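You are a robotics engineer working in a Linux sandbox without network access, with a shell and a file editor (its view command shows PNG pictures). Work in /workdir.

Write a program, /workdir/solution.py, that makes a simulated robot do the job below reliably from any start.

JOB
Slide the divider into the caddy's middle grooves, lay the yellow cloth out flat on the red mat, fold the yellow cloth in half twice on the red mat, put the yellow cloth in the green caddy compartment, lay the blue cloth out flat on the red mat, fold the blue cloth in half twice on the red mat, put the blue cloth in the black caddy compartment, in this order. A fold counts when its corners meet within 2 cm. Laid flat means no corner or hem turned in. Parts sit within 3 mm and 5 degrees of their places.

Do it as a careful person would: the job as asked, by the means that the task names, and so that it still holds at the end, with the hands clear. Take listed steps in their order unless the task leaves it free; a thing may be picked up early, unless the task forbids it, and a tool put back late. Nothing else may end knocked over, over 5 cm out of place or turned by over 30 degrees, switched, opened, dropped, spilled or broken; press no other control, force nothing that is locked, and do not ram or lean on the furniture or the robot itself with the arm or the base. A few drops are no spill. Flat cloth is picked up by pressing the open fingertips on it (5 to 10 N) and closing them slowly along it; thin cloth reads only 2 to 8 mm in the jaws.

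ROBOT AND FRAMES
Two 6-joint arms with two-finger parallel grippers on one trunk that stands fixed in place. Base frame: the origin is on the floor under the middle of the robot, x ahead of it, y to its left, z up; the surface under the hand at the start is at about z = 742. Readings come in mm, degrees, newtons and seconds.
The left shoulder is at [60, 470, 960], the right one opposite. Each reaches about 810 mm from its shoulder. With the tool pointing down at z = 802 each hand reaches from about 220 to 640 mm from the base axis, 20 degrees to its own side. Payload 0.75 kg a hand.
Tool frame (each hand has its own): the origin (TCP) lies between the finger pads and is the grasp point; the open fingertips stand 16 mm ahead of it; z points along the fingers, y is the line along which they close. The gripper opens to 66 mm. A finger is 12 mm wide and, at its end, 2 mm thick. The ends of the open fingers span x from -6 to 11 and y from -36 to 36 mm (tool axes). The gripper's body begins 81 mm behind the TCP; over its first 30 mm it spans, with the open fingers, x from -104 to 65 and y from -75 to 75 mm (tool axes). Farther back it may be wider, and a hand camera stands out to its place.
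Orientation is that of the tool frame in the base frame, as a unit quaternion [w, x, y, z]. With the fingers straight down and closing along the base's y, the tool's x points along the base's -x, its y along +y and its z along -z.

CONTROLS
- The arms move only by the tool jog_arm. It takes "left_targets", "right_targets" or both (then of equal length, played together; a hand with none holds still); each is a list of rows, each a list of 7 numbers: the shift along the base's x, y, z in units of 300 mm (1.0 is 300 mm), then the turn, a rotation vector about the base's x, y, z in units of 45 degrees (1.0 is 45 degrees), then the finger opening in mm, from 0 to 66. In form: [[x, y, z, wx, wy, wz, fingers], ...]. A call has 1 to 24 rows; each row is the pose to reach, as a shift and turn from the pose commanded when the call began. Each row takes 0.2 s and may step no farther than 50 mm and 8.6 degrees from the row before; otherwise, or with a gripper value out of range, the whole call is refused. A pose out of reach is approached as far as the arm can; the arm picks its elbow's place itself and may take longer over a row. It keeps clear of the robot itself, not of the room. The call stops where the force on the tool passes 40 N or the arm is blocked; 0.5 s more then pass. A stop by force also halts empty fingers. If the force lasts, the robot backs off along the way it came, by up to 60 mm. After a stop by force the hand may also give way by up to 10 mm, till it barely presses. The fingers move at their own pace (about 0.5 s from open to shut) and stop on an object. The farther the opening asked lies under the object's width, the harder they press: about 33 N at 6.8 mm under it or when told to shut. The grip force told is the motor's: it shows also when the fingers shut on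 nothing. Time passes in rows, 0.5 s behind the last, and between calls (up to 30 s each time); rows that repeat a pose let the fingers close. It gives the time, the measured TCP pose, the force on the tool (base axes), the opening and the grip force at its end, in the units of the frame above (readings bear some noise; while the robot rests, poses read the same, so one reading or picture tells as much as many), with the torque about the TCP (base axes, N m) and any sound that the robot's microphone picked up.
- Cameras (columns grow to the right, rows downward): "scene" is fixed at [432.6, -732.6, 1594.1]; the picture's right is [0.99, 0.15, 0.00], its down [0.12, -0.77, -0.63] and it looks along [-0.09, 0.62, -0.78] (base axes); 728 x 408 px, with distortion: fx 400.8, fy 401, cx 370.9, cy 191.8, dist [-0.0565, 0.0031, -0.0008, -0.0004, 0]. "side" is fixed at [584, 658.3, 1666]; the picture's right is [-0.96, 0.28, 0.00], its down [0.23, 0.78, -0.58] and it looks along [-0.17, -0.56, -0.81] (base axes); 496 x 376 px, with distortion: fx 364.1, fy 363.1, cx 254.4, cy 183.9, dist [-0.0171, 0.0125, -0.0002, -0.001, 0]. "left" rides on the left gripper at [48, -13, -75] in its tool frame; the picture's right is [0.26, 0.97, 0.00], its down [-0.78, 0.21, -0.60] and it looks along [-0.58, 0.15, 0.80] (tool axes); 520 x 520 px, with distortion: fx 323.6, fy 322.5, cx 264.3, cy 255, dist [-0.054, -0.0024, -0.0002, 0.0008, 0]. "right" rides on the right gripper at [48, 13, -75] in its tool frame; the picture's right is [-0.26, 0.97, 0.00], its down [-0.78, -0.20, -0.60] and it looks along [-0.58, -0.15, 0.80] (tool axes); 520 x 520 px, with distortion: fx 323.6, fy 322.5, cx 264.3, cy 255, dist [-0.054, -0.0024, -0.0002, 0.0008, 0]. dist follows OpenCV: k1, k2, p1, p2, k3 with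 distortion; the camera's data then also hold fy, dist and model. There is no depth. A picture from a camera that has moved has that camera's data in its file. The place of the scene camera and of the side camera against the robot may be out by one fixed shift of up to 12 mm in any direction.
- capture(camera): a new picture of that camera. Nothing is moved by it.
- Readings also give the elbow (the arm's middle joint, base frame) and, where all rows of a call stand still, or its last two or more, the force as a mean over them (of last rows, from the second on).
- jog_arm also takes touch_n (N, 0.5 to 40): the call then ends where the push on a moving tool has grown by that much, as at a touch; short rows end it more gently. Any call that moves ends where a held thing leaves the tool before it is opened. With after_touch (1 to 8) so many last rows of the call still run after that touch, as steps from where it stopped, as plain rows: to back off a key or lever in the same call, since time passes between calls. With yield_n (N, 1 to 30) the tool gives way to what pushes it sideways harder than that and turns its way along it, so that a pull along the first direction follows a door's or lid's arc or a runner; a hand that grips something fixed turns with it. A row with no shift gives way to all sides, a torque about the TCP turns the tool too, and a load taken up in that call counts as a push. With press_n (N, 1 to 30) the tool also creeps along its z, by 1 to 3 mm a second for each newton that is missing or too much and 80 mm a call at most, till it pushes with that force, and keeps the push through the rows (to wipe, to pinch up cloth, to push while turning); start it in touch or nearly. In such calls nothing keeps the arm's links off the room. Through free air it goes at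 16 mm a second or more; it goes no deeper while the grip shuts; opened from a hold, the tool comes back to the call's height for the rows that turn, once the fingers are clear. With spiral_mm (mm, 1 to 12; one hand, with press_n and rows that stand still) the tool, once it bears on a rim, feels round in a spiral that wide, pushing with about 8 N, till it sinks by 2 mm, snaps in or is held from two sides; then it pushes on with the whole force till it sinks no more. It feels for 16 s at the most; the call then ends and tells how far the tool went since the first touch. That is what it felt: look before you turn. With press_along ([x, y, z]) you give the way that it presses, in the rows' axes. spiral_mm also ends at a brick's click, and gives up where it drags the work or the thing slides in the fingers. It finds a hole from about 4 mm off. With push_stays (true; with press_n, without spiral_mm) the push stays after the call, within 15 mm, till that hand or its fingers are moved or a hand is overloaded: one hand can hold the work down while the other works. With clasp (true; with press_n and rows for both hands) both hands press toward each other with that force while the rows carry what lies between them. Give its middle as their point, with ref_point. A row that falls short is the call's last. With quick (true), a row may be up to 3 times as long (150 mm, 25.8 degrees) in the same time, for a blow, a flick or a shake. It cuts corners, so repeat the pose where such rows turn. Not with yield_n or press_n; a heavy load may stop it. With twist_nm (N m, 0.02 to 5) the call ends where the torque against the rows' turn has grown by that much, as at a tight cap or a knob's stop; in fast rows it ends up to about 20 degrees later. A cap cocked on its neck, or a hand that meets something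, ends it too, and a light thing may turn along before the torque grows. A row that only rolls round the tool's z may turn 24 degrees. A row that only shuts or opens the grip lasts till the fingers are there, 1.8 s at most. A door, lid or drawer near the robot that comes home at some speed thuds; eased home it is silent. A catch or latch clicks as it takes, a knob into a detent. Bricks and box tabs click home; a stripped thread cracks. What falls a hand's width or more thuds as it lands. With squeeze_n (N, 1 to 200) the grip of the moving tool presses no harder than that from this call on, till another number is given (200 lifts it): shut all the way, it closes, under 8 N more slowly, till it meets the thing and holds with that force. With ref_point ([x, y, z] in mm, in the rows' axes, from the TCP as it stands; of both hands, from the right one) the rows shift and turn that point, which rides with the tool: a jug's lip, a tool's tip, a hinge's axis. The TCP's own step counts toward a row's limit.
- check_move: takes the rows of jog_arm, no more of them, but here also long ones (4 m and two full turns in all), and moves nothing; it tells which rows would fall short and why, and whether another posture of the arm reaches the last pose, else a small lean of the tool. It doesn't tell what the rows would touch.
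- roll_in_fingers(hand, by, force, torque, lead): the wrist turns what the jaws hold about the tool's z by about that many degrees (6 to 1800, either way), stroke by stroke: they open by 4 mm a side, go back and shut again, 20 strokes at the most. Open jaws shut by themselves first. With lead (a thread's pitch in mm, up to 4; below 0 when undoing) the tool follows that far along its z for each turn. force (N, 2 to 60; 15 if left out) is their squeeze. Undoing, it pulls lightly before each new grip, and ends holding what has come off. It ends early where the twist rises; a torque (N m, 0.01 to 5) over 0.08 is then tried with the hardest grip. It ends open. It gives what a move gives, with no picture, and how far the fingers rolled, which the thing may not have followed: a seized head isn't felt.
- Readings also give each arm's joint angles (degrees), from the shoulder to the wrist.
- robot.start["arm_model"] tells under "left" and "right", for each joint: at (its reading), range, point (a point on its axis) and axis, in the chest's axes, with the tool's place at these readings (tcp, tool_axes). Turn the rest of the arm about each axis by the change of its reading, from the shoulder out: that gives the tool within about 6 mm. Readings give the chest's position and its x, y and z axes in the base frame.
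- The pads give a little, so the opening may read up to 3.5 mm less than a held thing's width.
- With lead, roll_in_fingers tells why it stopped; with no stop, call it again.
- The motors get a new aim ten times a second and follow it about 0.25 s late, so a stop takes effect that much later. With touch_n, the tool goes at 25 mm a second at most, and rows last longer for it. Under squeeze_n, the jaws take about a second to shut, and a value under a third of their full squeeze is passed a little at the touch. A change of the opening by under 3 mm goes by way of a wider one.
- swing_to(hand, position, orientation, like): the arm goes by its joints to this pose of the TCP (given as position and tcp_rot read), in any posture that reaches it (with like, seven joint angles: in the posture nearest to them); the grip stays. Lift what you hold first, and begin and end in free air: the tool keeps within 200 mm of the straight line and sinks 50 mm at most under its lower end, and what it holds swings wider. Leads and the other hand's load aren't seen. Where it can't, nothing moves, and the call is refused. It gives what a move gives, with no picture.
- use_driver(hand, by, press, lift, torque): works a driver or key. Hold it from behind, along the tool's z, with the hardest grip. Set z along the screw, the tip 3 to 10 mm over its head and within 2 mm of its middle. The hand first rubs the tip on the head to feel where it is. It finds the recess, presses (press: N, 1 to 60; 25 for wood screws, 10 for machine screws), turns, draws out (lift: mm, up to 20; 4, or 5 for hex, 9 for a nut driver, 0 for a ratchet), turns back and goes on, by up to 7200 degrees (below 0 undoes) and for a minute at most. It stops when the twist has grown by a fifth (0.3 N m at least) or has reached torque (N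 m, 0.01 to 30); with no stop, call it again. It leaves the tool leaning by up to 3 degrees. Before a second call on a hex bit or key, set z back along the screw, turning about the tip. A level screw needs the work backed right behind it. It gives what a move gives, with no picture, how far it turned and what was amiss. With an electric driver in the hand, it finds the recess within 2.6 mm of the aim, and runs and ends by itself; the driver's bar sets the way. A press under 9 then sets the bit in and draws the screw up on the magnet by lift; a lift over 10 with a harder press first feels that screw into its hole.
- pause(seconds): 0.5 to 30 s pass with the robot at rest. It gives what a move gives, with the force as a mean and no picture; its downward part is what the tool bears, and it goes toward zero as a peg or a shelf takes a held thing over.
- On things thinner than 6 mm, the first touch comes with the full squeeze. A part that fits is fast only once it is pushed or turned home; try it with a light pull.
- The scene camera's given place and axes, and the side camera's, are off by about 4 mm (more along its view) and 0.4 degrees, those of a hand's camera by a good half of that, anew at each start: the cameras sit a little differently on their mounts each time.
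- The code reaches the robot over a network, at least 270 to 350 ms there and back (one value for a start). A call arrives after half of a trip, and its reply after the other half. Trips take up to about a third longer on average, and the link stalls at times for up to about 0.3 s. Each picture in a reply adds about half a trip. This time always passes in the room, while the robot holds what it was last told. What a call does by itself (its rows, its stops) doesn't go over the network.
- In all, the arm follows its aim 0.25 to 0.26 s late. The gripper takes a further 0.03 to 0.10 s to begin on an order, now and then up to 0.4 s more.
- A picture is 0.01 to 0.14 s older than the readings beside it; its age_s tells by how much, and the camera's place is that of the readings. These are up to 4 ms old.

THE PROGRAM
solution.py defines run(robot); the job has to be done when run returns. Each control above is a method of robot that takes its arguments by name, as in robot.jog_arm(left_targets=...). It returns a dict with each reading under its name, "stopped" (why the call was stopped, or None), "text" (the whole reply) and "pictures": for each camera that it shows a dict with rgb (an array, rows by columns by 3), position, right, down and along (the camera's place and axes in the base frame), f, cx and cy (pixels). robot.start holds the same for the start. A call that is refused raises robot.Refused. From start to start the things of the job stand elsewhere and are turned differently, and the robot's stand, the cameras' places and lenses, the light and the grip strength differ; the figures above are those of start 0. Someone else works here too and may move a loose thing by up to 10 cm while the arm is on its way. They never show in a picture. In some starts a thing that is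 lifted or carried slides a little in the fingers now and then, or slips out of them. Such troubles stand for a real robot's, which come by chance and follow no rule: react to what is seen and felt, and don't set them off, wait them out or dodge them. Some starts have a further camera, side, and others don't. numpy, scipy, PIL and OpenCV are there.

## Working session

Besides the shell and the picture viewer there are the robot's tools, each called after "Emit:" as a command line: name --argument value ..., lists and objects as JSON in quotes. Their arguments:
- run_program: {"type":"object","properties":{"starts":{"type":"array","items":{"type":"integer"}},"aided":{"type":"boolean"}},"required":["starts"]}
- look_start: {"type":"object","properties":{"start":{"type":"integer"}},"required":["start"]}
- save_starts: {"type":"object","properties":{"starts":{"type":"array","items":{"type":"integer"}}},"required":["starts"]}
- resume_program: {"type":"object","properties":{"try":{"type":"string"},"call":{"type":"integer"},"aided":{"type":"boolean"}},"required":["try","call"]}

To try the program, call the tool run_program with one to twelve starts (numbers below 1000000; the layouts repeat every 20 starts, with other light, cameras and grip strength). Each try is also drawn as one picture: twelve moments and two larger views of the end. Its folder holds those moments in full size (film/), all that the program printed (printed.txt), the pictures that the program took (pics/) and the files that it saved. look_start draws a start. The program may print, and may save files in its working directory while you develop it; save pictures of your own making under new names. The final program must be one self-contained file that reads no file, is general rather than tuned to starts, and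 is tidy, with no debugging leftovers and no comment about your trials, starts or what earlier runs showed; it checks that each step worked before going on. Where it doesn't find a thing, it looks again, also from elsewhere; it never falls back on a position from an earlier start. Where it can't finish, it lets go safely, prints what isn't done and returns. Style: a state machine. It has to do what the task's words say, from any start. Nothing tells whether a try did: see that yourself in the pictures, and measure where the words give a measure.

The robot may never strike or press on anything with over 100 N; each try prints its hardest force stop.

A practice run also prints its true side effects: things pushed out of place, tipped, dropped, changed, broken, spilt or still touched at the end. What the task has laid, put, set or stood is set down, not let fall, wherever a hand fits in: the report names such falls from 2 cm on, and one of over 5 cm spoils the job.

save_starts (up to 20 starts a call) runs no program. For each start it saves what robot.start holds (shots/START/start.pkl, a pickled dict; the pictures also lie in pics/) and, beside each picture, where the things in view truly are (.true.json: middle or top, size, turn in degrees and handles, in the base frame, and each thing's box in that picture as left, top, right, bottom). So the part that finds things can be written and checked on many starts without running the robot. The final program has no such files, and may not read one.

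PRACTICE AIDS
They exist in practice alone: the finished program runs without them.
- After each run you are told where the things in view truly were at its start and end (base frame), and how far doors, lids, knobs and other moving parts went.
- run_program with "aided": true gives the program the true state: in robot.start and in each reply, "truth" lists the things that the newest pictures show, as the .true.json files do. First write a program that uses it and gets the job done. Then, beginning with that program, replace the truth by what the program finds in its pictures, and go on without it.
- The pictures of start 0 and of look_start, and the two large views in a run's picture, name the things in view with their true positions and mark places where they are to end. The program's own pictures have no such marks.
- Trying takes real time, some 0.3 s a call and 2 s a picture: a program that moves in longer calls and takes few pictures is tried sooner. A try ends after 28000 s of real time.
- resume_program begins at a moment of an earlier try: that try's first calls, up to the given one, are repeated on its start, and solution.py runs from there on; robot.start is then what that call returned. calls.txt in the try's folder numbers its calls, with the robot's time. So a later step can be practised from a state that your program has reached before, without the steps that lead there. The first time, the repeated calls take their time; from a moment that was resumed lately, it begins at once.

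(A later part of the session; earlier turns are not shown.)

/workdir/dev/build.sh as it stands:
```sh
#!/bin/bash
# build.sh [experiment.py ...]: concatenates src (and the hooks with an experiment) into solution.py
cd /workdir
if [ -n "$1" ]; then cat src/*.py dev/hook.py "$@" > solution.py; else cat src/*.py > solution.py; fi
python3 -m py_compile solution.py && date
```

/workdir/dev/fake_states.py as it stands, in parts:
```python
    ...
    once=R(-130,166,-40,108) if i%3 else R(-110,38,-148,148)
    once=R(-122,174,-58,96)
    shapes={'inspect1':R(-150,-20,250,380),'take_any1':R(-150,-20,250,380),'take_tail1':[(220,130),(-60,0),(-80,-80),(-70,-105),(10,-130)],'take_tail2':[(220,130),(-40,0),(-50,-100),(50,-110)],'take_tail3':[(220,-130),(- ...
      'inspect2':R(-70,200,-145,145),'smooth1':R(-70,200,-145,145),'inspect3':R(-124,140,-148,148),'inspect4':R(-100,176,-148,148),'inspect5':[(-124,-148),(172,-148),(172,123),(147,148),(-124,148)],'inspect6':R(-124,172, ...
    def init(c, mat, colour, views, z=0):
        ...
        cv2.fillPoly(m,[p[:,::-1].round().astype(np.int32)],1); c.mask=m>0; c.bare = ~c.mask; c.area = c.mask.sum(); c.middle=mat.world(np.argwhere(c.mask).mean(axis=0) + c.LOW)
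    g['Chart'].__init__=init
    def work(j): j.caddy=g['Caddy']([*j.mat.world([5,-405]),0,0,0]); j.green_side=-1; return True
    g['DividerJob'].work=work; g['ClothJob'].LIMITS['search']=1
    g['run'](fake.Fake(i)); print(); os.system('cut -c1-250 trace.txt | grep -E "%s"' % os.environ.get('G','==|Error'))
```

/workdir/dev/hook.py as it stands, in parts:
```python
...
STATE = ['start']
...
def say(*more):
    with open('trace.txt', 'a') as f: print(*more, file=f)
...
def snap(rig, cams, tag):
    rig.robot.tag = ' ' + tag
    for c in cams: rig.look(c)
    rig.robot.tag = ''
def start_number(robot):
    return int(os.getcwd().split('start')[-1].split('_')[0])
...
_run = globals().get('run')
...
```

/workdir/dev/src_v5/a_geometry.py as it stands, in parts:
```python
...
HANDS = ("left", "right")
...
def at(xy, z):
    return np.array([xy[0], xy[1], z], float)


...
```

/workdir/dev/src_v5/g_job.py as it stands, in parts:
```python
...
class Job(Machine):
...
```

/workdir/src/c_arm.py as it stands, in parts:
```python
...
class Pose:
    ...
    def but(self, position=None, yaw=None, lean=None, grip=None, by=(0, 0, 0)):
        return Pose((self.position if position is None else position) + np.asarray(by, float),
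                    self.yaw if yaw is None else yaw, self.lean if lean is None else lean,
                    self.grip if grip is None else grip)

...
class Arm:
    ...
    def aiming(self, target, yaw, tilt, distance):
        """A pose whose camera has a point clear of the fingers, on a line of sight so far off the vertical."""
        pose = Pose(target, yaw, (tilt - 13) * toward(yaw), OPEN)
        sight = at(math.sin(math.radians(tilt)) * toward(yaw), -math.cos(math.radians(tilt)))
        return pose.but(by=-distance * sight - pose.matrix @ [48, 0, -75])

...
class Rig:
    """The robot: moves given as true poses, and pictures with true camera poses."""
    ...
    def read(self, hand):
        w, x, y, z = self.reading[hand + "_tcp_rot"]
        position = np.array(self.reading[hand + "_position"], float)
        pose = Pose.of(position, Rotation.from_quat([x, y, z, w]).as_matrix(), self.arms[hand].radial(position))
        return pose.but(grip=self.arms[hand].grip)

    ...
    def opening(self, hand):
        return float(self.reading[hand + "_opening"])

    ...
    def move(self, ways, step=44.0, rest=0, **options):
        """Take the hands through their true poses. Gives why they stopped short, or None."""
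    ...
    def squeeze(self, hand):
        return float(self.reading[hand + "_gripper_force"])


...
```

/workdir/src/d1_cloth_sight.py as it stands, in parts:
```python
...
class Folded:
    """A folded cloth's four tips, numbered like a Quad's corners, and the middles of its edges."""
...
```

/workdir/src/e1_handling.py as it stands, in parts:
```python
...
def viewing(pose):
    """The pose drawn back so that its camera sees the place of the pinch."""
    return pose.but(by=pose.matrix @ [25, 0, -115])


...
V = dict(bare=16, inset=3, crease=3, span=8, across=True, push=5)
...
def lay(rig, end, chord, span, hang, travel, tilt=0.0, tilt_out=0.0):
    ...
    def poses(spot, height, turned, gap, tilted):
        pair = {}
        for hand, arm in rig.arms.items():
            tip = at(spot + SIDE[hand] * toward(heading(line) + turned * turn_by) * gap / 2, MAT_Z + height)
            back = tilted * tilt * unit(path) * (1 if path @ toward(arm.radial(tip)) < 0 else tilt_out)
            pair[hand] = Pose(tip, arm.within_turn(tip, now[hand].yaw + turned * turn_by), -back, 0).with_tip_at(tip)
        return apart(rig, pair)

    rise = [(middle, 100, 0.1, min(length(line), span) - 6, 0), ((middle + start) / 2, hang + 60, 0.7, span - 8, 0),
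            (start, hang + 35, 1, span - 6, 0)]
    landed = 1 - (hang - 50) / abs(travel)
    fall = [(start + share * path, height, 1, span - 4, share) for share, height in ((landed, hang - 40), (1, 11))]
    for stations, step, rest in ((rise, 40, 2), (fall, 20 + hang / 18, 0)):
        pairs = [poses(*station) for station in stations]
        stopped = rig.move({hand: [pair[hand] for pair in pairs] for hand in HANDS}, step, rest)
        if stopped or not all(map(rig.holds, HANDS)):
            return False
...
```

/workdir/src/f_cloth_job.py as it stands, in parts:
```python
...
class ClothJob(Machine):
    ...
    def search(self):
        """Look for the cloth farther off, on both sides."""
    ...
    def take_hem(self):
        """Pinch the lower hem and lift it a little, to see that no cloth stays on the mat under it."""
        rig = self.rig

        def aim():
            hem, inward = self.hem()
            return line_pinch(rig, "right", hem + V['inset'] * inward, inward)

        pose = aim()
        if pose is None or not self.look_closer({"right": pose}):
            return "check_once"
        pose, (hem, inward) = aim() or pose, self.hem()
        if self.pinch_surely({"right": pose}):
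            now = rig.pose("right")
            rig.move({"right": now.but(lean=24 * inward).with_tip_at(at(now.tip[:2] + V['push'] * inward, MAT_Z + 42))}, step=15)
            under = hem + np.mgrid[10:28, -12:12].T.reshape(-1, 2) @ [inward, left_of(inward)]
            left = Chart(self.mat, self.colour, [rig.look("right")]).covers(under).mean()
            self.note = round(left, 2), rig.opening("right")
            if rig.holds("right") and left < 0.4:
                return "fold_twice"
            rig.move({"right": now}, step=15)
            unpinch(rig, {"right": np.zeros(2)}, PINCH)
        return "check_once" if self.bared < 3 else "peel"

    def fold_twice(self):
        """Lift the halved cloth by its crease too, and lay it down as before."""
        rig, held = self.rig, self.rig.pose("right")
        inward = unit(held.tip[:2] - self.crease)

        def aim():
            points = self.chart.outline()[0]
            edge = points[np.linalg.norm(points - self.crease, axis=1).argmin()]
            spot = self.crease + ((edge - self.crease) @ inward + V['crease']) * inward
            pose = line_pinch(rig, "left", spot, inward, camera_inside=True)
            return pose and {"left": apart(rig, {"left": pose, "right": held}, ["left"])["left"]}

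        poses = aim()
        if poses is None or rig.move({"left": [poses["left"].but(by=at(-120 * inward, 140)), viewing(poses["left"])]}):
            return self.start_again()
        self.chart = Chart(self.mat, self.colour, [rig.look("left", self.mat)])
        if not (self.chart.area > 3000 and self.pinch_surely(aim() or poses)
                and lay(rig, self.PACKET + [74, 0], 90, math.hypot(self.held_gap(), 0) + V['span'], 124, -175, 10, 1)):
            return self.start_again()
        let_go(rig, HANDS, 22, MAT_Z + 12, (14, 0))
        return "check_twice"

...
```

```bash
cd /workdir && cat > dev/e18.py <<'EOF'
_check = ClothJob.check_twice
PEELED = [0]
def check_twice(self):
    out = _check(self); rig = self.rig
    if self.chart.area > 3000:
        tips = Folded(self.chart).tips
        rig.move({'right': rig.arms['right'].aiming(at(tips[1] + [15, 15], 748), 75, 50, 200), 'left': rig.arms['left'].aiming(at(tips[0] + [15, -15], 748), -75, 50, 200)}); snap(rig, HANDS, 'closeup')
    if out == 'stow' and K % 2 and PEELED[0] < 2 and rig.reading['clock'] < CLOCK - 120:
        PEELED[0] += 1; return 'peel'
    return out
ClothJob.check_twice = check_twice
_stowed = ClothJob.check_stowed
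def check_stowed(self):
    out = _stowed(self); rig = self.rig
    rig.move({'right': rig.arms['right'].aiming(at(self.compartment + [30, -30], 750), 30, 15, 240)}); snap(rig, ['right'], 'closeup')
    return 'done' if out == 'fetch' else out
ClothJob.check_stowed = check_stowed
_once = ClothJob.fold_once
COUNT = [0]
def fold_once(self):
    k = K + 5 * COUNT[0]; COUNT[0] += 1
    V.update(bare=[16, 12, 20][k % 3], span=[8, 2, 14][k // 3 % 3], across=k % 2 == 0); self.note = (V['bare'], V['span'])
    return _once(self)
ClothJob.fold_once = fold_once
_pinch = pinch
def pinch(rig, poses, shifts=None, press=7):
    out = _pinch(rig, poses, shifts, press)
    say('PINCH', STATE[0], out, [(h, rig.opening(h), rig.squeeze(h)) for h in poses])
    if re.search('twice|stow|hem', STATE[0]): snap(rig, list(poses), 'shut')
    return out
_move = Rig.move
def wrapped(rig, ways, step=44.0, rest=0, **k):
    out = _move(rig, ways, step, rest, **k)
    if rest and re.search('twice|stow', STATE[0]): snap(rig, list(rig.fixed), 'hang')
    return out
Rig.move = wrapped
def experiment(robot):
    global CLOCK, K; CLOCK = 680; K = start_number(robot) % 12; V['across'] = K % 4 < 2
    if K >= 6: Job.STEPS = {k: Job.STEPS[k] for k in ('set_divider', 'stow_blue', 'stow_yellow')}
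    _run(robot)
EOF
python3 - <<'EOF'
s=open('/workdir/dev/fake_states.py').read()
s=s.replace("'fold_twice1':once,'check_twice1':R(-84,68,-75,78),'stow1':R(-84,68,-75,78),","'bare_hem1':once,'take_hem1':once,'fold_twice1':once,'check_twice1':R(-98,50,-99,49),'peel1':R(-98,50,-99,49),'stow1':R(-98,50,-99,49),'check_twice2':R(-98,50,-99,49),'inspect7':R(-124,172,-148,148),'fold_once2':R(-124,172,-148,148),'check_once2':once,'bare_hem2':once,'take_hem2':once,'fold_twice2':once,")
s=s.replace("once=R(-122,174,-58,96)","once=R(-122,174,-68,80)")
s=s.replace("    g['Chart'].__init__=init\n","    g['Chart'].__init__=init\n    cov=g['Chart'].covers; g['Chart'].covers=lambda c,xy: cov(c,xy)&('take_hem' not in g['STATE'][0])\n")
open('/workdir/dev/fake_states.py','w').write(s)
EOF
dev/build.sh dev/e18.py && cd dev && G='==|Error|MOVE|File' python3 fake_states.py 0 1 2>&1 | cut -c1-160 | head -90
```

```text
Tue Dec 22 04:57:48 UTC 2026
== d:find_mat1 -> set_divider t=12 real=3  
== d:set_divider1 -> stow_yellow t=12 real=3  
== y:inspect1 -> take_any t=17 real=3 17k [131 131 131 131] m1 r1 
== y:take_any1 -> draw_out t=26 real=3  ([-73.0, 212.0], 0.3)
== y:draw_out1 -> take_tail t=42 real=4  
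== y:take_tail1 -> comb t=46 real=4  (2.6, 1.1, 386)
== y:comb1 -> take_tail t=57 real=4  
== y:take_tail2 -> take_neighbour t=81 real=5  (0.3, -0.1, 367)
== y:take_neighbour1 -> inspect t=107 real=6  
== y:inspect2 -> smooth t=109 real=6 78k [291 271 291 271] m1 r1 
== y:smooth1 -> inspect t=128 real=7  
== y:inspect3 -> unroll t=130 real=7 78k [297 265 297 265] m1 r1 
== y:unroll1 -> inspect t=140 real=7  
== y:inspect4 -> pull t=143 real=8 82k [297 277 297 277] m1 r1 
== y:pull1 -> inspect t=153 real=8  
== y:inspect5 -> free_corner t=155 real=8 87k [297 297 297 297] m18 r13 l231@3 
== y:free_corner1 -> inspect t=175 real=8  (3, 'across')
== y:inspect6 -> fold_once t=182 real=9 88k [297 297 297 297] m1 r1 l0@0 
== y:fold_once1 -> check_once t=201 real=9  (16, 8)
== y:check_once1 -> bare_hem t=206 real=10 44.3k [148 295 147 295] b[1 1 1 1] [[148.0, 147.0], [148.0, 147.0]]
== y:bare_hem1 -> take_hem t=215 real=10  
== y:take_hem1 -> fold_twice t=225 real=10  (np.float64(0.0), 1.3)
== y:fold_twice1 -> check_twice t=249 real=11  
== y:check_twice1 -> stow t=256 real=11 22.2k [148 147 147 147] b[1 1 1 1] 
== y:stow1 -> check_stowed t=289 real=14  
== y:check_stowed1 -> fetch t=294 real=14 34.6k [190 179 189 179] b[1 1 1 1] 
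== y:check_stowed1 -> stow_blue t=297 real=14  
== b:inspect1 -> take_any t=302 real=15 17k [131 131 131 131] m1 r1 
== b:take_any1 -> draw_out t=312 real=15  ([-73.0, 212.0], 0.3)
== b:draw_out1 -> take_tail t=328 real=15  
== b:take_tail1 -> comb t=332 real=15  (2.6, 1.1, 386)
== b:comb1 -> take_tail t=343 real=16  
== b:take_tail2 -> take_neighbour t=367 real=16  (0.3, -0.1, 367)
== b:take_neighbour1 -> inspect t=393 real=17  
== b:inspect2 -> smooth t=395 real=17 78k [291 271 291 271] m1 r1 
== b:smooth1 -> inspect t=413 real=18  
== b:inspect3 -> unroll t=416 real=18 78k [297 265 297 265] m1 r1 
== b:unroll1 -> inspect t=426 real=19  
== b:inspect4 -> pull t=429 real=19 82k [297 277 297 277] m1 r1 
== b:pull1 -> inspect t=438 real=19  
== b:inspect5 -> free_corner t=441 real=19 87k [297 297 297 297] m18 r13 l231@3 
== b:free_corner1 -> inspect t=461 real=20  (3, 'across')
== b:inspect6 -> fold_once t=468 real=20 88k [297 297 297 297] m1 r1 l0@0 
== b:fold_once1 -> check_once t=487 real=21  (20, 2)
== b:check_once1 -> bare_hem t=492 real=21 44.3k [148 295 147 295] b[1 1 1 1] [[148.0, 147.0], [148.0, 147.0]]
== b:bare_hem1 -> take_hem t=501 real=21  
== b:take_hem1 -> fold_twice t=511 real=22  (np.float64(0.0), 1.3)
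== b:fold_twice1 -> check_twice t=534 real=22  
== b:check_twice1 -> stow t=542 real=23 22.2k [148 147 147 147] b[1 1 1 1] 
== b:stow1 -> check_stowed t=574 real=25  
== b:check_stowed1 -> fetch t=580 real=25 34.6k [190 179 189 179] b[1 1 1 1] 
== b:check_stowed1 -> done t=582 real=25  
== d:find_mat1 -> set_divider t=11 real=3  
== d:set_divider1 -> stow_yellow t=11 real=3  
== y:inspect1 -> take_any t=16 real=3 17k [131 131 131 131] m1 r1 
== y:take_any1 -> draw_out t=26 real=3  ([-9.0, 241.0], 0.3)
== y:draw_out1 -> take_tail t=44 real=4  
== y:take_tail1 -> comb t=47 real=4  (2.6, 1.1, 374)
== y:comb1 -> take_tail t=58 real=4  
== y:take_tail2 -> take_neighbour t=82 real=5  (0.3, -0.1, 356)
== y:take_neighbour1 -> inspect t=108 real=6  
== y:inspect2 -> smooth t=112 real=6 78k [291 271 291 271] m1 r1 
== y:smooth1 -> inspect t=130 real=7  
== y:inspect3 -> unroll t=132 real=7 78k [297 265 297 265] m1 r1 
== y:unroll1 -> inspect t=143 real=7  
== y:inspect4 -> pull t=146 real=7 82k [297 277 297 277] m1 r1 
== y:pull1 -> inspect t=155 real=8  
== y:inspect5 -> free_corner t=158 real=8 87k [297 297 297 297] m18 r13 l231@3 
== y:free_corner1 -> inspect t=174 real=8  (3, 'along')
== y:inspect6 -> fold_once t=178 real=9 88k [297 297 297 297] m1 r1 l0@0 
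== y:fold_once1 -> check_once t=202 real=9  (12, 8)
== y:check_once1 -> bare_hem t=207 real=10 44.3k [148 295 147 295] b[1 1 1 1] [[148.0, 147.0], [148.0, 147.0]]
== y:bare_hem1 -> take_hem t=216 real=10  
== y:take_hem1 -> fold_twice t=226 real=10  (np.float64(0.0), 1.3)
== y:fold_twice1 -> check_twice t=249 real=11  
== y:check_twice1 -> stow t=257 real=11 22.2k [148 147 147 147] b[1 1 1 1] 
   MOVE y:peel1 lay_open.lay the other arm is in the way
== y:peel1 -> inspect t=294 real=13  (0.3, 1)
== y:inspect7 -> fold_once t=298 real=13 88k [297 297 297 297] m1 r1 l0@0 
== y:fold_once2 -> check_once t=322 real=14  (16, 14)
== y:check_once2 -> bare_hem t=327 real=14 44.3k [148 295 147 295] b[1 1 1 1] [[148.0, 147.0], [148.0, 147.0]]
== y:bare_hem2 -> take_hem t=336 real=14  
== y:take_hem2 -> fold_twice t=346 real=15  (np.float64(0.0), 1.3)
== y:fold_twice2 -> check_twice t=369 real=15  
== y:check_twice2 -> stow t=377 real=16 22.2k [148 147 147 147] b[1 1 1 1] 
== y:peel2 -> inspect t=382 real=16  
== y:inspect8 -> search t=385 real=17  
== y:search1 -> inspect t=395 real=17  
== y:inspect9 -> search t=400 real=18  
== y:inspect9 -> give_up t=400 real=18  
```

```bash
cd /workdir/dev && grep -n "peel1" /tmp/fake_start1/trace.txt | cut -c1-260; sed -n 1,83p ../src/a_geometry.py
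```

```text
139:#158 y:peel1 see t=261.9 n11   | l tip[ 398.6  214.1 1024.7] aim[ 398.6  214.1 1024.7] yaw-127 lean[0. 0.] F[ 0. -0. -1.] o66.0 g30 | r tip[ 399.1 -196.3 1024.9] aim[ 399.1 -196.3 1024.9] yaw127 lean[-0.  0.] F[-0.  1.  1.] o66.0 g30
140:#161 y:peel1 take t=267.6 n24   | l tip[364.   24.7 907. ] aim[364.   24.7 907. ] yaw26 lean[  0. -15.] F[ 0. -0. -1.] o53.3 g30
141:#162 y:peel1 take t=270.4 n10   | l tip[352.6 -53.5 858.3] aim[352.6 -53.5 858.3] yaw90 lean[  0. -21.] F[ 0. -0. -1.] o48.0 g30
142:#164 y:peel1 take.pinch.pinch.touch_down t=271.9 n3   | l tip[352.5 -71.3 764. ] aim[352.5 -71.3 764. ] yaw90 lean[ -0. -21.] F[ 0. -0. -1.] o48.0 g30
143:#165 y:peel1 take.pinch.pinch.touch_down t=273.1 n2   | l tip[353.4 -71.5 743. ] aim[353.4 -71.5 743. ] yaw90 lean[ -0. -21.] F[ 0. -0. -1.] o48.0 g30
144:#166 y:peel1 take.pinch.pinch t=276.8 n14   | l tip[353.4 -71.5 743. ] aim[353.4 -71.5 743. ] yaw90 lean[ -0. -21.] F[ 0. -0. -1.] o1.3 g30
145:PINCH y:peel1 True [('left', 1.3, 30.0)]
146:#167 y:peel1  t=282.0 n22   | l tip[423.6  26.1 810.8] aim[423.6  26.1 810.8] yaw-40 lean[ -9. -12.] F[ 0. -0. -1.] o1.3 g30
147:#168 y:peel1 see t=284.1 n6   | r tip[ 302.5 -144.8  939.1] aim[ 302.5 -144.8  939.1] yaw90 lean[-0.  7.] F[-0.  1.  1.] o66.0 g30
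148:#170 y:peel1 take t=285.5 n3   | r tip[ 349.8 -100.7  857.9] aim[ 349.8 -100.7  857.9] yaw90 lean[-0.  0.] F[-0.  1.  1.] o48.0 g30
149:#172 y:peel1 take.pinch.pinch.touch_down t=287.0 n3   | r tip[349.8 -75.7 764.9] aim[349.8 -75.7 764.9] yaw90 lean[-0.  0.] F[-0.  1.  1.] o48.0 g30
150:#173 y:peel1 take.pinch.pinch.touch_down t=288.2 n2   | r tip[349.8 -75.6 743.9] aim[349.8 -75.6 743.9] yaw90 lean[-0.  0.] F[-0.  1.  1.] o48.0 g30
151:#174 y:peel1 take.pinch.pinch t=291.9 n14   | r tip[349.8 -75.6 743.9] aim[349.8 -75.6 743.9] yaw90 lean[-0.  0.] F[-0.  1.  1.] o1.3 g30
152:PINCH y:peel1 True [('right', 1.3, 30.0)]
153:   MOVE y:peel1 lay_open.lay the other arm is in the way
154:#175 y:peel1 lay_open.start_again.let_go t=294.1 n7   | l tip[429.6  35.7 832.6] aim[429.6  35.7 832.6] yaw-40 lean[ -9. -12.] F[ 0. -0. -1.] o66.0 g30 | r tip[350.  -75.7 818.7] aim[350.  -75.7 818.7] yaw90 lean[-0.  0.] F[-0.  1.  1.] o66.0 g30
155:== y:peel1 -> inspect t=294 real=13  (0.3, 1)
import math
import re

import cv2
import numpy as np
from scipy import ndimage, optimize
from scipy.spatial.transform import Rotation

HANDS = ("left", "right")
SIDE = {"left": 1.0, "right": -1.0}
OTHER = {"left": "right", "right": "left"}
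UP = np.array([0.0, 0.0, 1.0])

TABLE_Z = 740.0
MAT_Z = 742.0
MAT_HALF = np.array([210.0, 200.0])
FINGERTIP = np.array([2.0, 0.0, 16.0])
OPEN = 66.0


# ---------------------------------------------------------------- geometry

def unit(v):
    v = np.asarray(v, float)
    return v / (np.linalg.norm(v) + 1e-12)


def length(v):
    return float(np.linalg.norm(v))


def wrap(degrees, period=360.0):
    return (degrees + period / 2) % period - period / 2


def heading(v):
    return math.degrees(math.atan2(v[1], v[0]))


def toward(degrees):
    return np.array([math.cos(math.radians(degrees)), math.sin(math.radians(degrees))])


def left_of(v):
    return np.array([-v[1], v[0]])


def at(xy, z):
    return np.array([xy[0], xy[1], z], float)


def turn(vector):
    """Rotation matrix of a rotation vector in degrees."""
    return cv2.Rodrigues(np.radians(np.asarray(vector, float)))[0]


def turn_vector(matrix):
    return np.degrees(cv2.Rodrigues(np.ascontiguousarray(matrix))[0].ravel())


def tool(yaw=0.0, lean=0.0, lean_to=None):
    """Fingers down, the camera looking toward yaw, the fingertips leaning toward lean_to."""
    way = toward(yaw if lean_to is None else lean_to)
    return turn([lean * way[1], -lean * way[0], 0]) @ turn([0, 0, yaw]) @ np.diag([-1.0, 1.0, -1.0])


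class Frame:
    """A place and a heading on the table."""

    def __init__(self, origin, yaw):
        self.origin = np.array(origin[:2], float)
        self.yaw = float(yaw)
        self.axes = np.array([toward(yaw), toward(yaw + 90)])

    def world(self, local):
        return self.origin + np.asarray(local, float) @ self.axes

    def local(self, world):
        return (np.asarray(world, float)[..., :2] - self.origin) @ self.axes.T

    def points(self, local):
        local = np.atleast_2d(np.asarray(local, float))
        return np.c_[self.world(local[:, :2]), local[:, 2]]
```

```bash
cd /workdir && sed -i 's/rise = \[(middle, 100, 0.1, min(length(line), span) - 6, 0)/rise = [(middle, 100, 0.1, np.clip(length(line), span - 25, span) - 6, 0)/' src/e1_handling.py && sed -i "s/math.hypot(self.held_gap(), 0) + V\['span'\]/self.held_gap() + V['span']/" src/f_cloth_job.py && dev/build.sh dev/e18.py && cd dev && G='Error|MOVE|File|peel1|_hem1|fold_twice1' python3 fake_states.py 1 3 2>&1 | cut -c1-230 | head -64
```

```text
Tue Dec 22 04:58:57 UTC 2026
#126 y:bare_hem1 sweep t=209.5 n10   | r tip[426.7 -52.8 812.9] aim[426.7 -52.8 812.9] yaw60 lean[-0.  0.] F[-0.  1.  1.] o3.0 g30
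#127 y:bare_hem1 sweep.touch_down t=210.7 n2   | r tip[426.7 -52.8 764.9] aim[426.7 -52.8 764.9] yaw60 lean[-0.  0.] F[-0.  1.  1.] o3.0 g30
#128 y:bare_hem1 sweep.touch_down t=212.0 n2   | r tip[426.8 -52.7 743.9] aim[426.8 -52.7 743.9] yaw60 lean[-0.  0.] F[-0.  1.  1.] o3.0 g30
#129 y:bare_hem1 sweep t=214.6 n9   | r tip[423.8 -38.  743.7] aim[423.8 -38.  743.7] yaw60 lean[ 0. -0.] F[-0.  1.  1.] o3.0 g30
#130 y:bare_hem1 sweep t=215.9 n2   | r tip[423.8 -38.1 813.6] aim[423.8 -38.1 813.6] yaw60 lean[-0.  0.] F[-0.  1.  1.] o3.0 g30
== y:bare_hem1 -> take_hem t=216 real=10  
#131 y:take_hem1 look_closer t=218.1 n7   | r tip[426.8 -65.8 842.9] aim[426.8 -65.8 842.9] yaw90 lean[-0.  0.] F[-0.  1.  1.] o48.0 g30
#133 y:take_hem1 pinch_surely.pinch.pinch.touch_down t=219.6 n3   | r tip[426.8 -65.8 764.8] aim[426.8 -65.8 764.8] yaw90 lean[-0.  0.] F[-0.  1.  1.] o48.0 g30
#134 y:take_hem1 pinch_surely.pinch.pinch.touch_down t=220.8 n2   | r tip[426.8 -65.7 743.8] aim[426.8 -65.7 743.8] yaw90 lean[-0.  0.] F[-0.  1.  1.] o48.0 g30
#135 y:take_hem1 pinch_surely.pinch.pinch t=224.5 n14   | r tip[426.8 -65.7 743.8] aim[426.8 -65.7 743.8] yaw90 lean[-0.  0.] F[-0.  1.  1.] o1.3 g30
PINCH y:take_hem1 True [('right', 1.3, 30.0)]
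#137 y:take_hem1  t=226.1 n4   | r tip[426.8 -60.9 783.9] aim[426.8 -60.9 783.9] yaw90 lean[-0. 24.] F[-0.  1.  1.] o1.3 g30
== y:take_hem1 -> fold_twice t=226 real=10  (np.float64(0.0), 1.3)
#139 y:fold_twice1  t=231.8 n24   | l tip[416.3 201.7 918.2] aim[416.3 201.7 918.2] yaw36 lean[0. 0.] F[ 0. -0. -1.] o52.5 g30
#140 y:fold_twice1  t=235.0 n12   | l tip[425.1  52.6 857.3] aim[425.1  52.6 857.3] yaw90 lean[0. 0.] F[ 0. -0. -1.] o48.0 g30
#142 y:fold_twice1 pinch_surely.pinch.pinch.touch_down t=236.5 n3   | l tip[425.1  77.6 764.4] aim[425.1  77.6 764.4] yaw90 lean[-0.  0.] F[ 0. -0. -1.] o48.0 g30
#143 y:fold_twice1 pinch_surely.pinch.pinch.touch_down t=237.7 n2   | l tip[425.9  77.4 743.4] aim[425.9  77.4 743.4] yaw90 lean[-0.  0.] F[ 0. -0. -1.] o48.0 g30
#144 y:fold_twice1 pinch_surely.pinch.pinch t=241.4 n14   | l tip[425.9  77.4 743.4] aim[425.9  77.4 743.4] yaw90 lean[-0.  0.] F[ 0. -0. -1.] o1.3 g30
PINCH y:fold_twice1 True [('left', 1.3, 30.0)]
#146 y:fold_twice1 lay t=244.6 n12   | l tip[273.6  48.2 900.1] aim[273.6  48.2 900.1] yaw90 lean[  0. -16.] F[ 0. -0. -1.] o1.3 g30 | r tip[274.9 -98.2 900.9] aim[274.9 -98.2 900.9] yaw90 lean[ 0. 16.] F[-0.  1.  1.] o1.3 g30
#149 y:fold_twice1 lay t=247.3 n9   | l tip[448.9  49.2 752.3] aim[448.9  49.2 752.3] yaw90 lean[-10. -16.] F[ 0. -0. -1.] o1.3 g30 | r tip[450.  -99.2 752.8] aim[450.  -99.2 752.8] yaw90 lean[-10.  16.] F[-0.  1.  1.] o1.3 g30
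#150 y:fold_twice1 let_go t=249.3 n6   | l tip[469.4  61.7 824.3] aim[469.4  61.7 824.3] yaw90 lean[-10. -16.] F[ 0. -0. -1.] o22.0 g30 | r tip[ 471.7 -111.8  825.2] aim[ 471.7 -111.8  825.2] yaw90 lean[-10.  16.] F[-0.  1.  1.] o
== y:fold_twice1 -> check_twice t=249 real=11  
#158 y:peel1 see t=261.9 n11   | l tip[ 398.6  214.1 1024.7] aim[ 398.6  214.1 1024.7] yaw-127 lean[0. 0.] F[ 0. -0. -1.] o66.0 g30 | r tip[ 399.1 -196.3 1024.9] aim[ 399.1 -196.3 1024.9] yaw127 lean[-0.  0.] F[-0.  1.  1.] o66.0 
#161 y:peel1 take t=267.6 n24   | l tip[364.   24.7 907. ] aim[364.   24.7 907. ] yaw26 lean[  0. -15.] F[ 0. -0. -1.] o53.3 g30
#162 y:peel1 take t=270.4 n10   | l tip[352.6 -53.5 858.3] aim[352.6 -53.5 858.3] yaw90 lean[  0. -21.] F[ 0. -0. -1.] o48.0 g30
#164 y:peel1 take.pinch.pinch.touch_down t=271.9 n3   | l tip[352.5 -71.3 764. ] aim[352.5 -71.3 764. ] yaw90 lean[ -0. -21.] F[ 0. -0. -1.] o48.0 g30
#165 y:peel1 take.pinch.pinch.touch_down t=273.1 n2   | l tip[353.4 -71.5 743. ] aim[353.4 -71.5 743. ] yaw90 lean[ -0. -21.] F[ 0. -0. -1.] o48.0 g30
#166 y:peel1 take.pinch.pinch t=276.8 n14   | l tip[353.4 -71.5 743. ] aim[353.4 -71.5 743. ] yaw90 lean[ -0. -21.] F[ 0. -0. -1.] o1.3 g30
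PINCH y:peel1 True [('left', 1.3, 30.0)]
#167 y:peel1  t=282.0 n22   | l tip[423.6  26.1 810.8] aim[423.6  26.1 810.8] yaw-40 lean[ -9. -12.] F[ 0. -0. -1.] o1.3 g30
#168 y:peel1 see t=284.1 n6   | r tip[ 302.5 -144.8  939.1] aim[ 302.5 -144.8  939.1] yaw90 lean[-0.  7.] F[-0.  1.  1.] o66.0 g30
#170 y:peel1 take t=285.5 n3   | r tip[ 349.8 -100.7  857.9] aim[ 349.8 -100.7  857.9] yaw90 lean[-0.  0.] F[-0.  1.  1.] o48.0 g30
#172 y:peel1 take.pinch.pinch.touch_down t=287.0 n3   | r tip[349.8 -75.7 764.9] aim[349.8 -75.7 764.9] yaw90 lean[-0.  0.] F[-0.  1.  1.] o48.0 g30
#173 y:peel1 take.pinch.pinch.touch_down t=288.2 n2   | r tip[349.8 -75.6 743.9] aim[349.8 -75.6 743.9] yaw90 lean[-0.  0.] F[-0.  1.  1.] o48.0 g30
#174 y:peel1 take.pinch.pinch t=291.9 n14   | r tip[349.8 -75.6 743.9] aim[349.8 -75.6 743.9] yaw90 lean[-0.  0.] F[-0.  1.  1.] o1.3 g30
PINCH y:peel1 True [('right', 1.3, 30.0)]
#175 y:peel1 lay_open.lay t=295.5 n14   | l tip[ 251.5  111.7 1031.1] aim[ 251.5  111.7 1031.1] yaw-4 lean[0. 0.] F[ 0. -0. -1.] o1.3 g30 | r tip[ 253.  -102.7 1032. ] aim[ 253.  -102.7 1032. ] yaw126 lean[-0.  0.] F[-0.  1.  1.] 
#176 y:peel1 lay_open.lay t=299.1 n14   | l tip[598.1 111.8 751.9] aim[598.1 111.8 751.9] yaw-4 lean[ 15. -12.] F[ 0. -0. -1.] o1.3 g30 | r tip[ 598.2 -103.5  752.6] aim[ 598.2 -103.5  752.6] yaw126 lean[18. 11.] F[-0.  1.  1.] o1
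#177 y:peel1 lay_open.start_again.let_go t=301.2 n6   | l tip[585.6 120.9 824.1] aim[585.6 120.9 824.1] yaw-4 lean[ 15. -12.] F[ 0. -0. -1.] o66.0 g30 | r tip[ 584.7 -112.4  824.4] aim[ 584.7 -112.4  824.4] yaw126 lean[18. 11.] F[
== y:peel1 -> inspect t=301 real=13  (0.3, 1)
#125 y:bare_hem1 sweep t=201.8 n10   | r tip[427.  -52.2 813. ] aim[427.  -52.2 813. ] yaw60 lean[ 0. -0.] F[-0. -0. -0.] o3.0 g30
#126 y:bare_hem1 sweep.touch_down t=203.1 n2   | r tip[427.  -52.2 765. ] aim[427.  -52.2 765. ] yaw60 lean[ 0. -0.] F[-0. -0. -0.] o3.0 g30
#127 y:bare_hem1 sweep.touch_down t=204.3 n2   | r tip[427.1 -52.2 744. ] aim[427.1 -52.2 744. ] yaw60 lean[ 0. -0.] F[-0. -0. -0.] o3.0 g30
#128 y:bare_hem1 sweep t=207.0 n9   | r tip[423.9 -33.3 744. ] aim[423.9 -33.3 744. ] yaw60 lean[-0.  0.] F[-0. -0. -0.] o3.0 g30
#129 y:bare_hem1 sweep t=208.2 n2   | r tip[423.9 -33.4 814. ] aim[423.9 -33.4 814. ] yaw60 lean[-0.  0.] F[-0. -0. -0.] o3.0 g30
== y:bare_hem1 -> take_hem t=208 real=8  
#130 y:take_hem1 look_closer t=210.5 n7   | r tip[427.2 -65.2 843. ] aim[427.2 -65.2 843. ] yaw90 lean[ 0. -0.] F[-0. -0. -0.] o48.0 g30
#132 y:take_hem1 pinch_surely.pinch.pinch.touch_down t=211.9 n3   | r tip[427.2 -65.2 765. ] aim[427.2 -65.2 765. ] yaw90 lean[-0. -0.] F[-0. -0. -0.] o48.0 g30
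#133 y:take_hem1 pinch_surely.pinch.pinch.touch_down t=213.2 n2   | r tip[427.2 -65.2 744. ] aim[427.2 -65.2 744. ] yaw90 lean[-0. -0.] F[-0. -0. -0.] o48.0 g30
#134 y:take_hem1 pinch_surely.pinch.pinch t=216.8 n14   | r tip[427.2 -65.2 744. ] aim[427.2 -65.2 744. ] yaw90 lean[-0. -0.] F[-0. -0. -0.] o1.3 g30
PINCH y:take_hem1 True [('right', 1.3, 30.0)]
#136 y:take_hem1  t=218.5 n4   | r tip[427.1 -60.2 784. ] aim[427.1 -60.2 784. ] yaw90 lean[-0. 24.] F[-0. -0. -0.] o1.3 g30
== y:take_hem1 -> fold_twice t=218 real=9  (np.float64(0.0), 1.3)
#138 y:fold_twice1  t=224.1 n24   | l tip[421.9 201.  917.7] aim[421.9 201.  917.7] yaw36 lean[-0. -0.] F[ 1. -1. -0.] o52.5 g30
#139 y:fold_twice1  t=227.4 n12   | l tip[426.8  51.2 857.1] aim[426.8  51.2 857.1] yaw90 lean[-0. -0.] F[ 1. -1. -0.] o48.0 g30
   MOVE y:fold_twice1 pinch_surely.pinch.pinch.touch_down the other arm is in the way
PINCH y:fold_twice1 False [('left', 48.0, 30.0)]
#142 y:fold_twice1 pinch_surely.unpinch t=229.8 n8   | l tip[426.8  51.2 857.1] aim[426.8  51.2 857.1] yaw90 lean[-0. -0.] F[ 1. -1. -0.] o48.0 g30
#143 y:fold_twice1 pinch_surely.unpinch t=231.1 n2   | l tip[427.7  49.7 906.4] aim[427.7  49.7 906.4] yaw90 lean[-0. -0.] F[ 1. -1. -0.] o48.0 g30
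#144 y:fold_twice1 pinch_surely.pinch.pinch.touch_down t=232.9 n5   | l tip[426.1  76.1 764. ] aim[426.1  76.1 764. ] yaw90 lean[-1. -0.] F[ 1. -1. -0.] o48.0 g30
#145 y:fold_twice1 pinch_surely.pinch.pinch.touch_down t=234.2 n2   | l tip[425.9  77.3 743. ] aim[425.9  77.3 743. ] yaw90 lean[-1. -0.] F[ 1. -1. -0.] o48.0 g30
#146 y:fold_twice1 pinch_surely.pinch.pinch t=237.8 n14   | l tip[425.9  77.3 743. ] aim[425.9  77.3 743. ] yaw90 lean[-1. -0.] F[ 1. -1. -0.] o1.3 g30
PINCH y:fold_twice1 True [('left', 1.3, 30.0)]
```

```bash
cd /workdir && python3 - <<'EOF'
p='src/f_cloth_job.py'; s=open(p).read()
s=s.replace('''rig.move({"left": [poses["left"].but(by=at(-120 * inward, 140)), viewing(poses["left"])]}):''','''rig.move({"left": [poses["left"].but(by=at(-away * inward, height))
                                               for away, height in ((120, 140), (5, 100))]}):''')
s=s.replace("now.but(lean=24 * inward)","now.but(lean=29 * inward)")
open(p,'w').write(s)
EOF
dev/build.sh dev/e18.py && cd dev && G='Error|MOVE|File' python3 fake_states.py 0 1 2 3 4 5 6 7 8 9 10 11 2>&1 | cut -c1-230 | grep . | head -64
```

```text
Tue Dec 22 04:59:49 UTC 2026
The job is done.
Not done: laying out, folding and stowing the yellow cloth; laying out, folding and stowing the blue cloth
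The job is done.
Not done: laying out, folding and stowing the yellow cloth; laying out, folding and stowing the blue cloth
The job is done.
Not done: laying out, folding and stowing the yellow cloth; laying out, folding and stowing the blue cloth
The job is done.
Not done: laying out, folding and stowing the blue cloth; laying out, folding and stowing the yellow cloth
The job is done.
Not done: laying out, folding and stowing the blue cloth; laying out, folding and stowing the yellow cloth
The job is done.
Not done: laying out, folding and stowing the blue cloth; laying out, folding and stowing the yellow cloth
```

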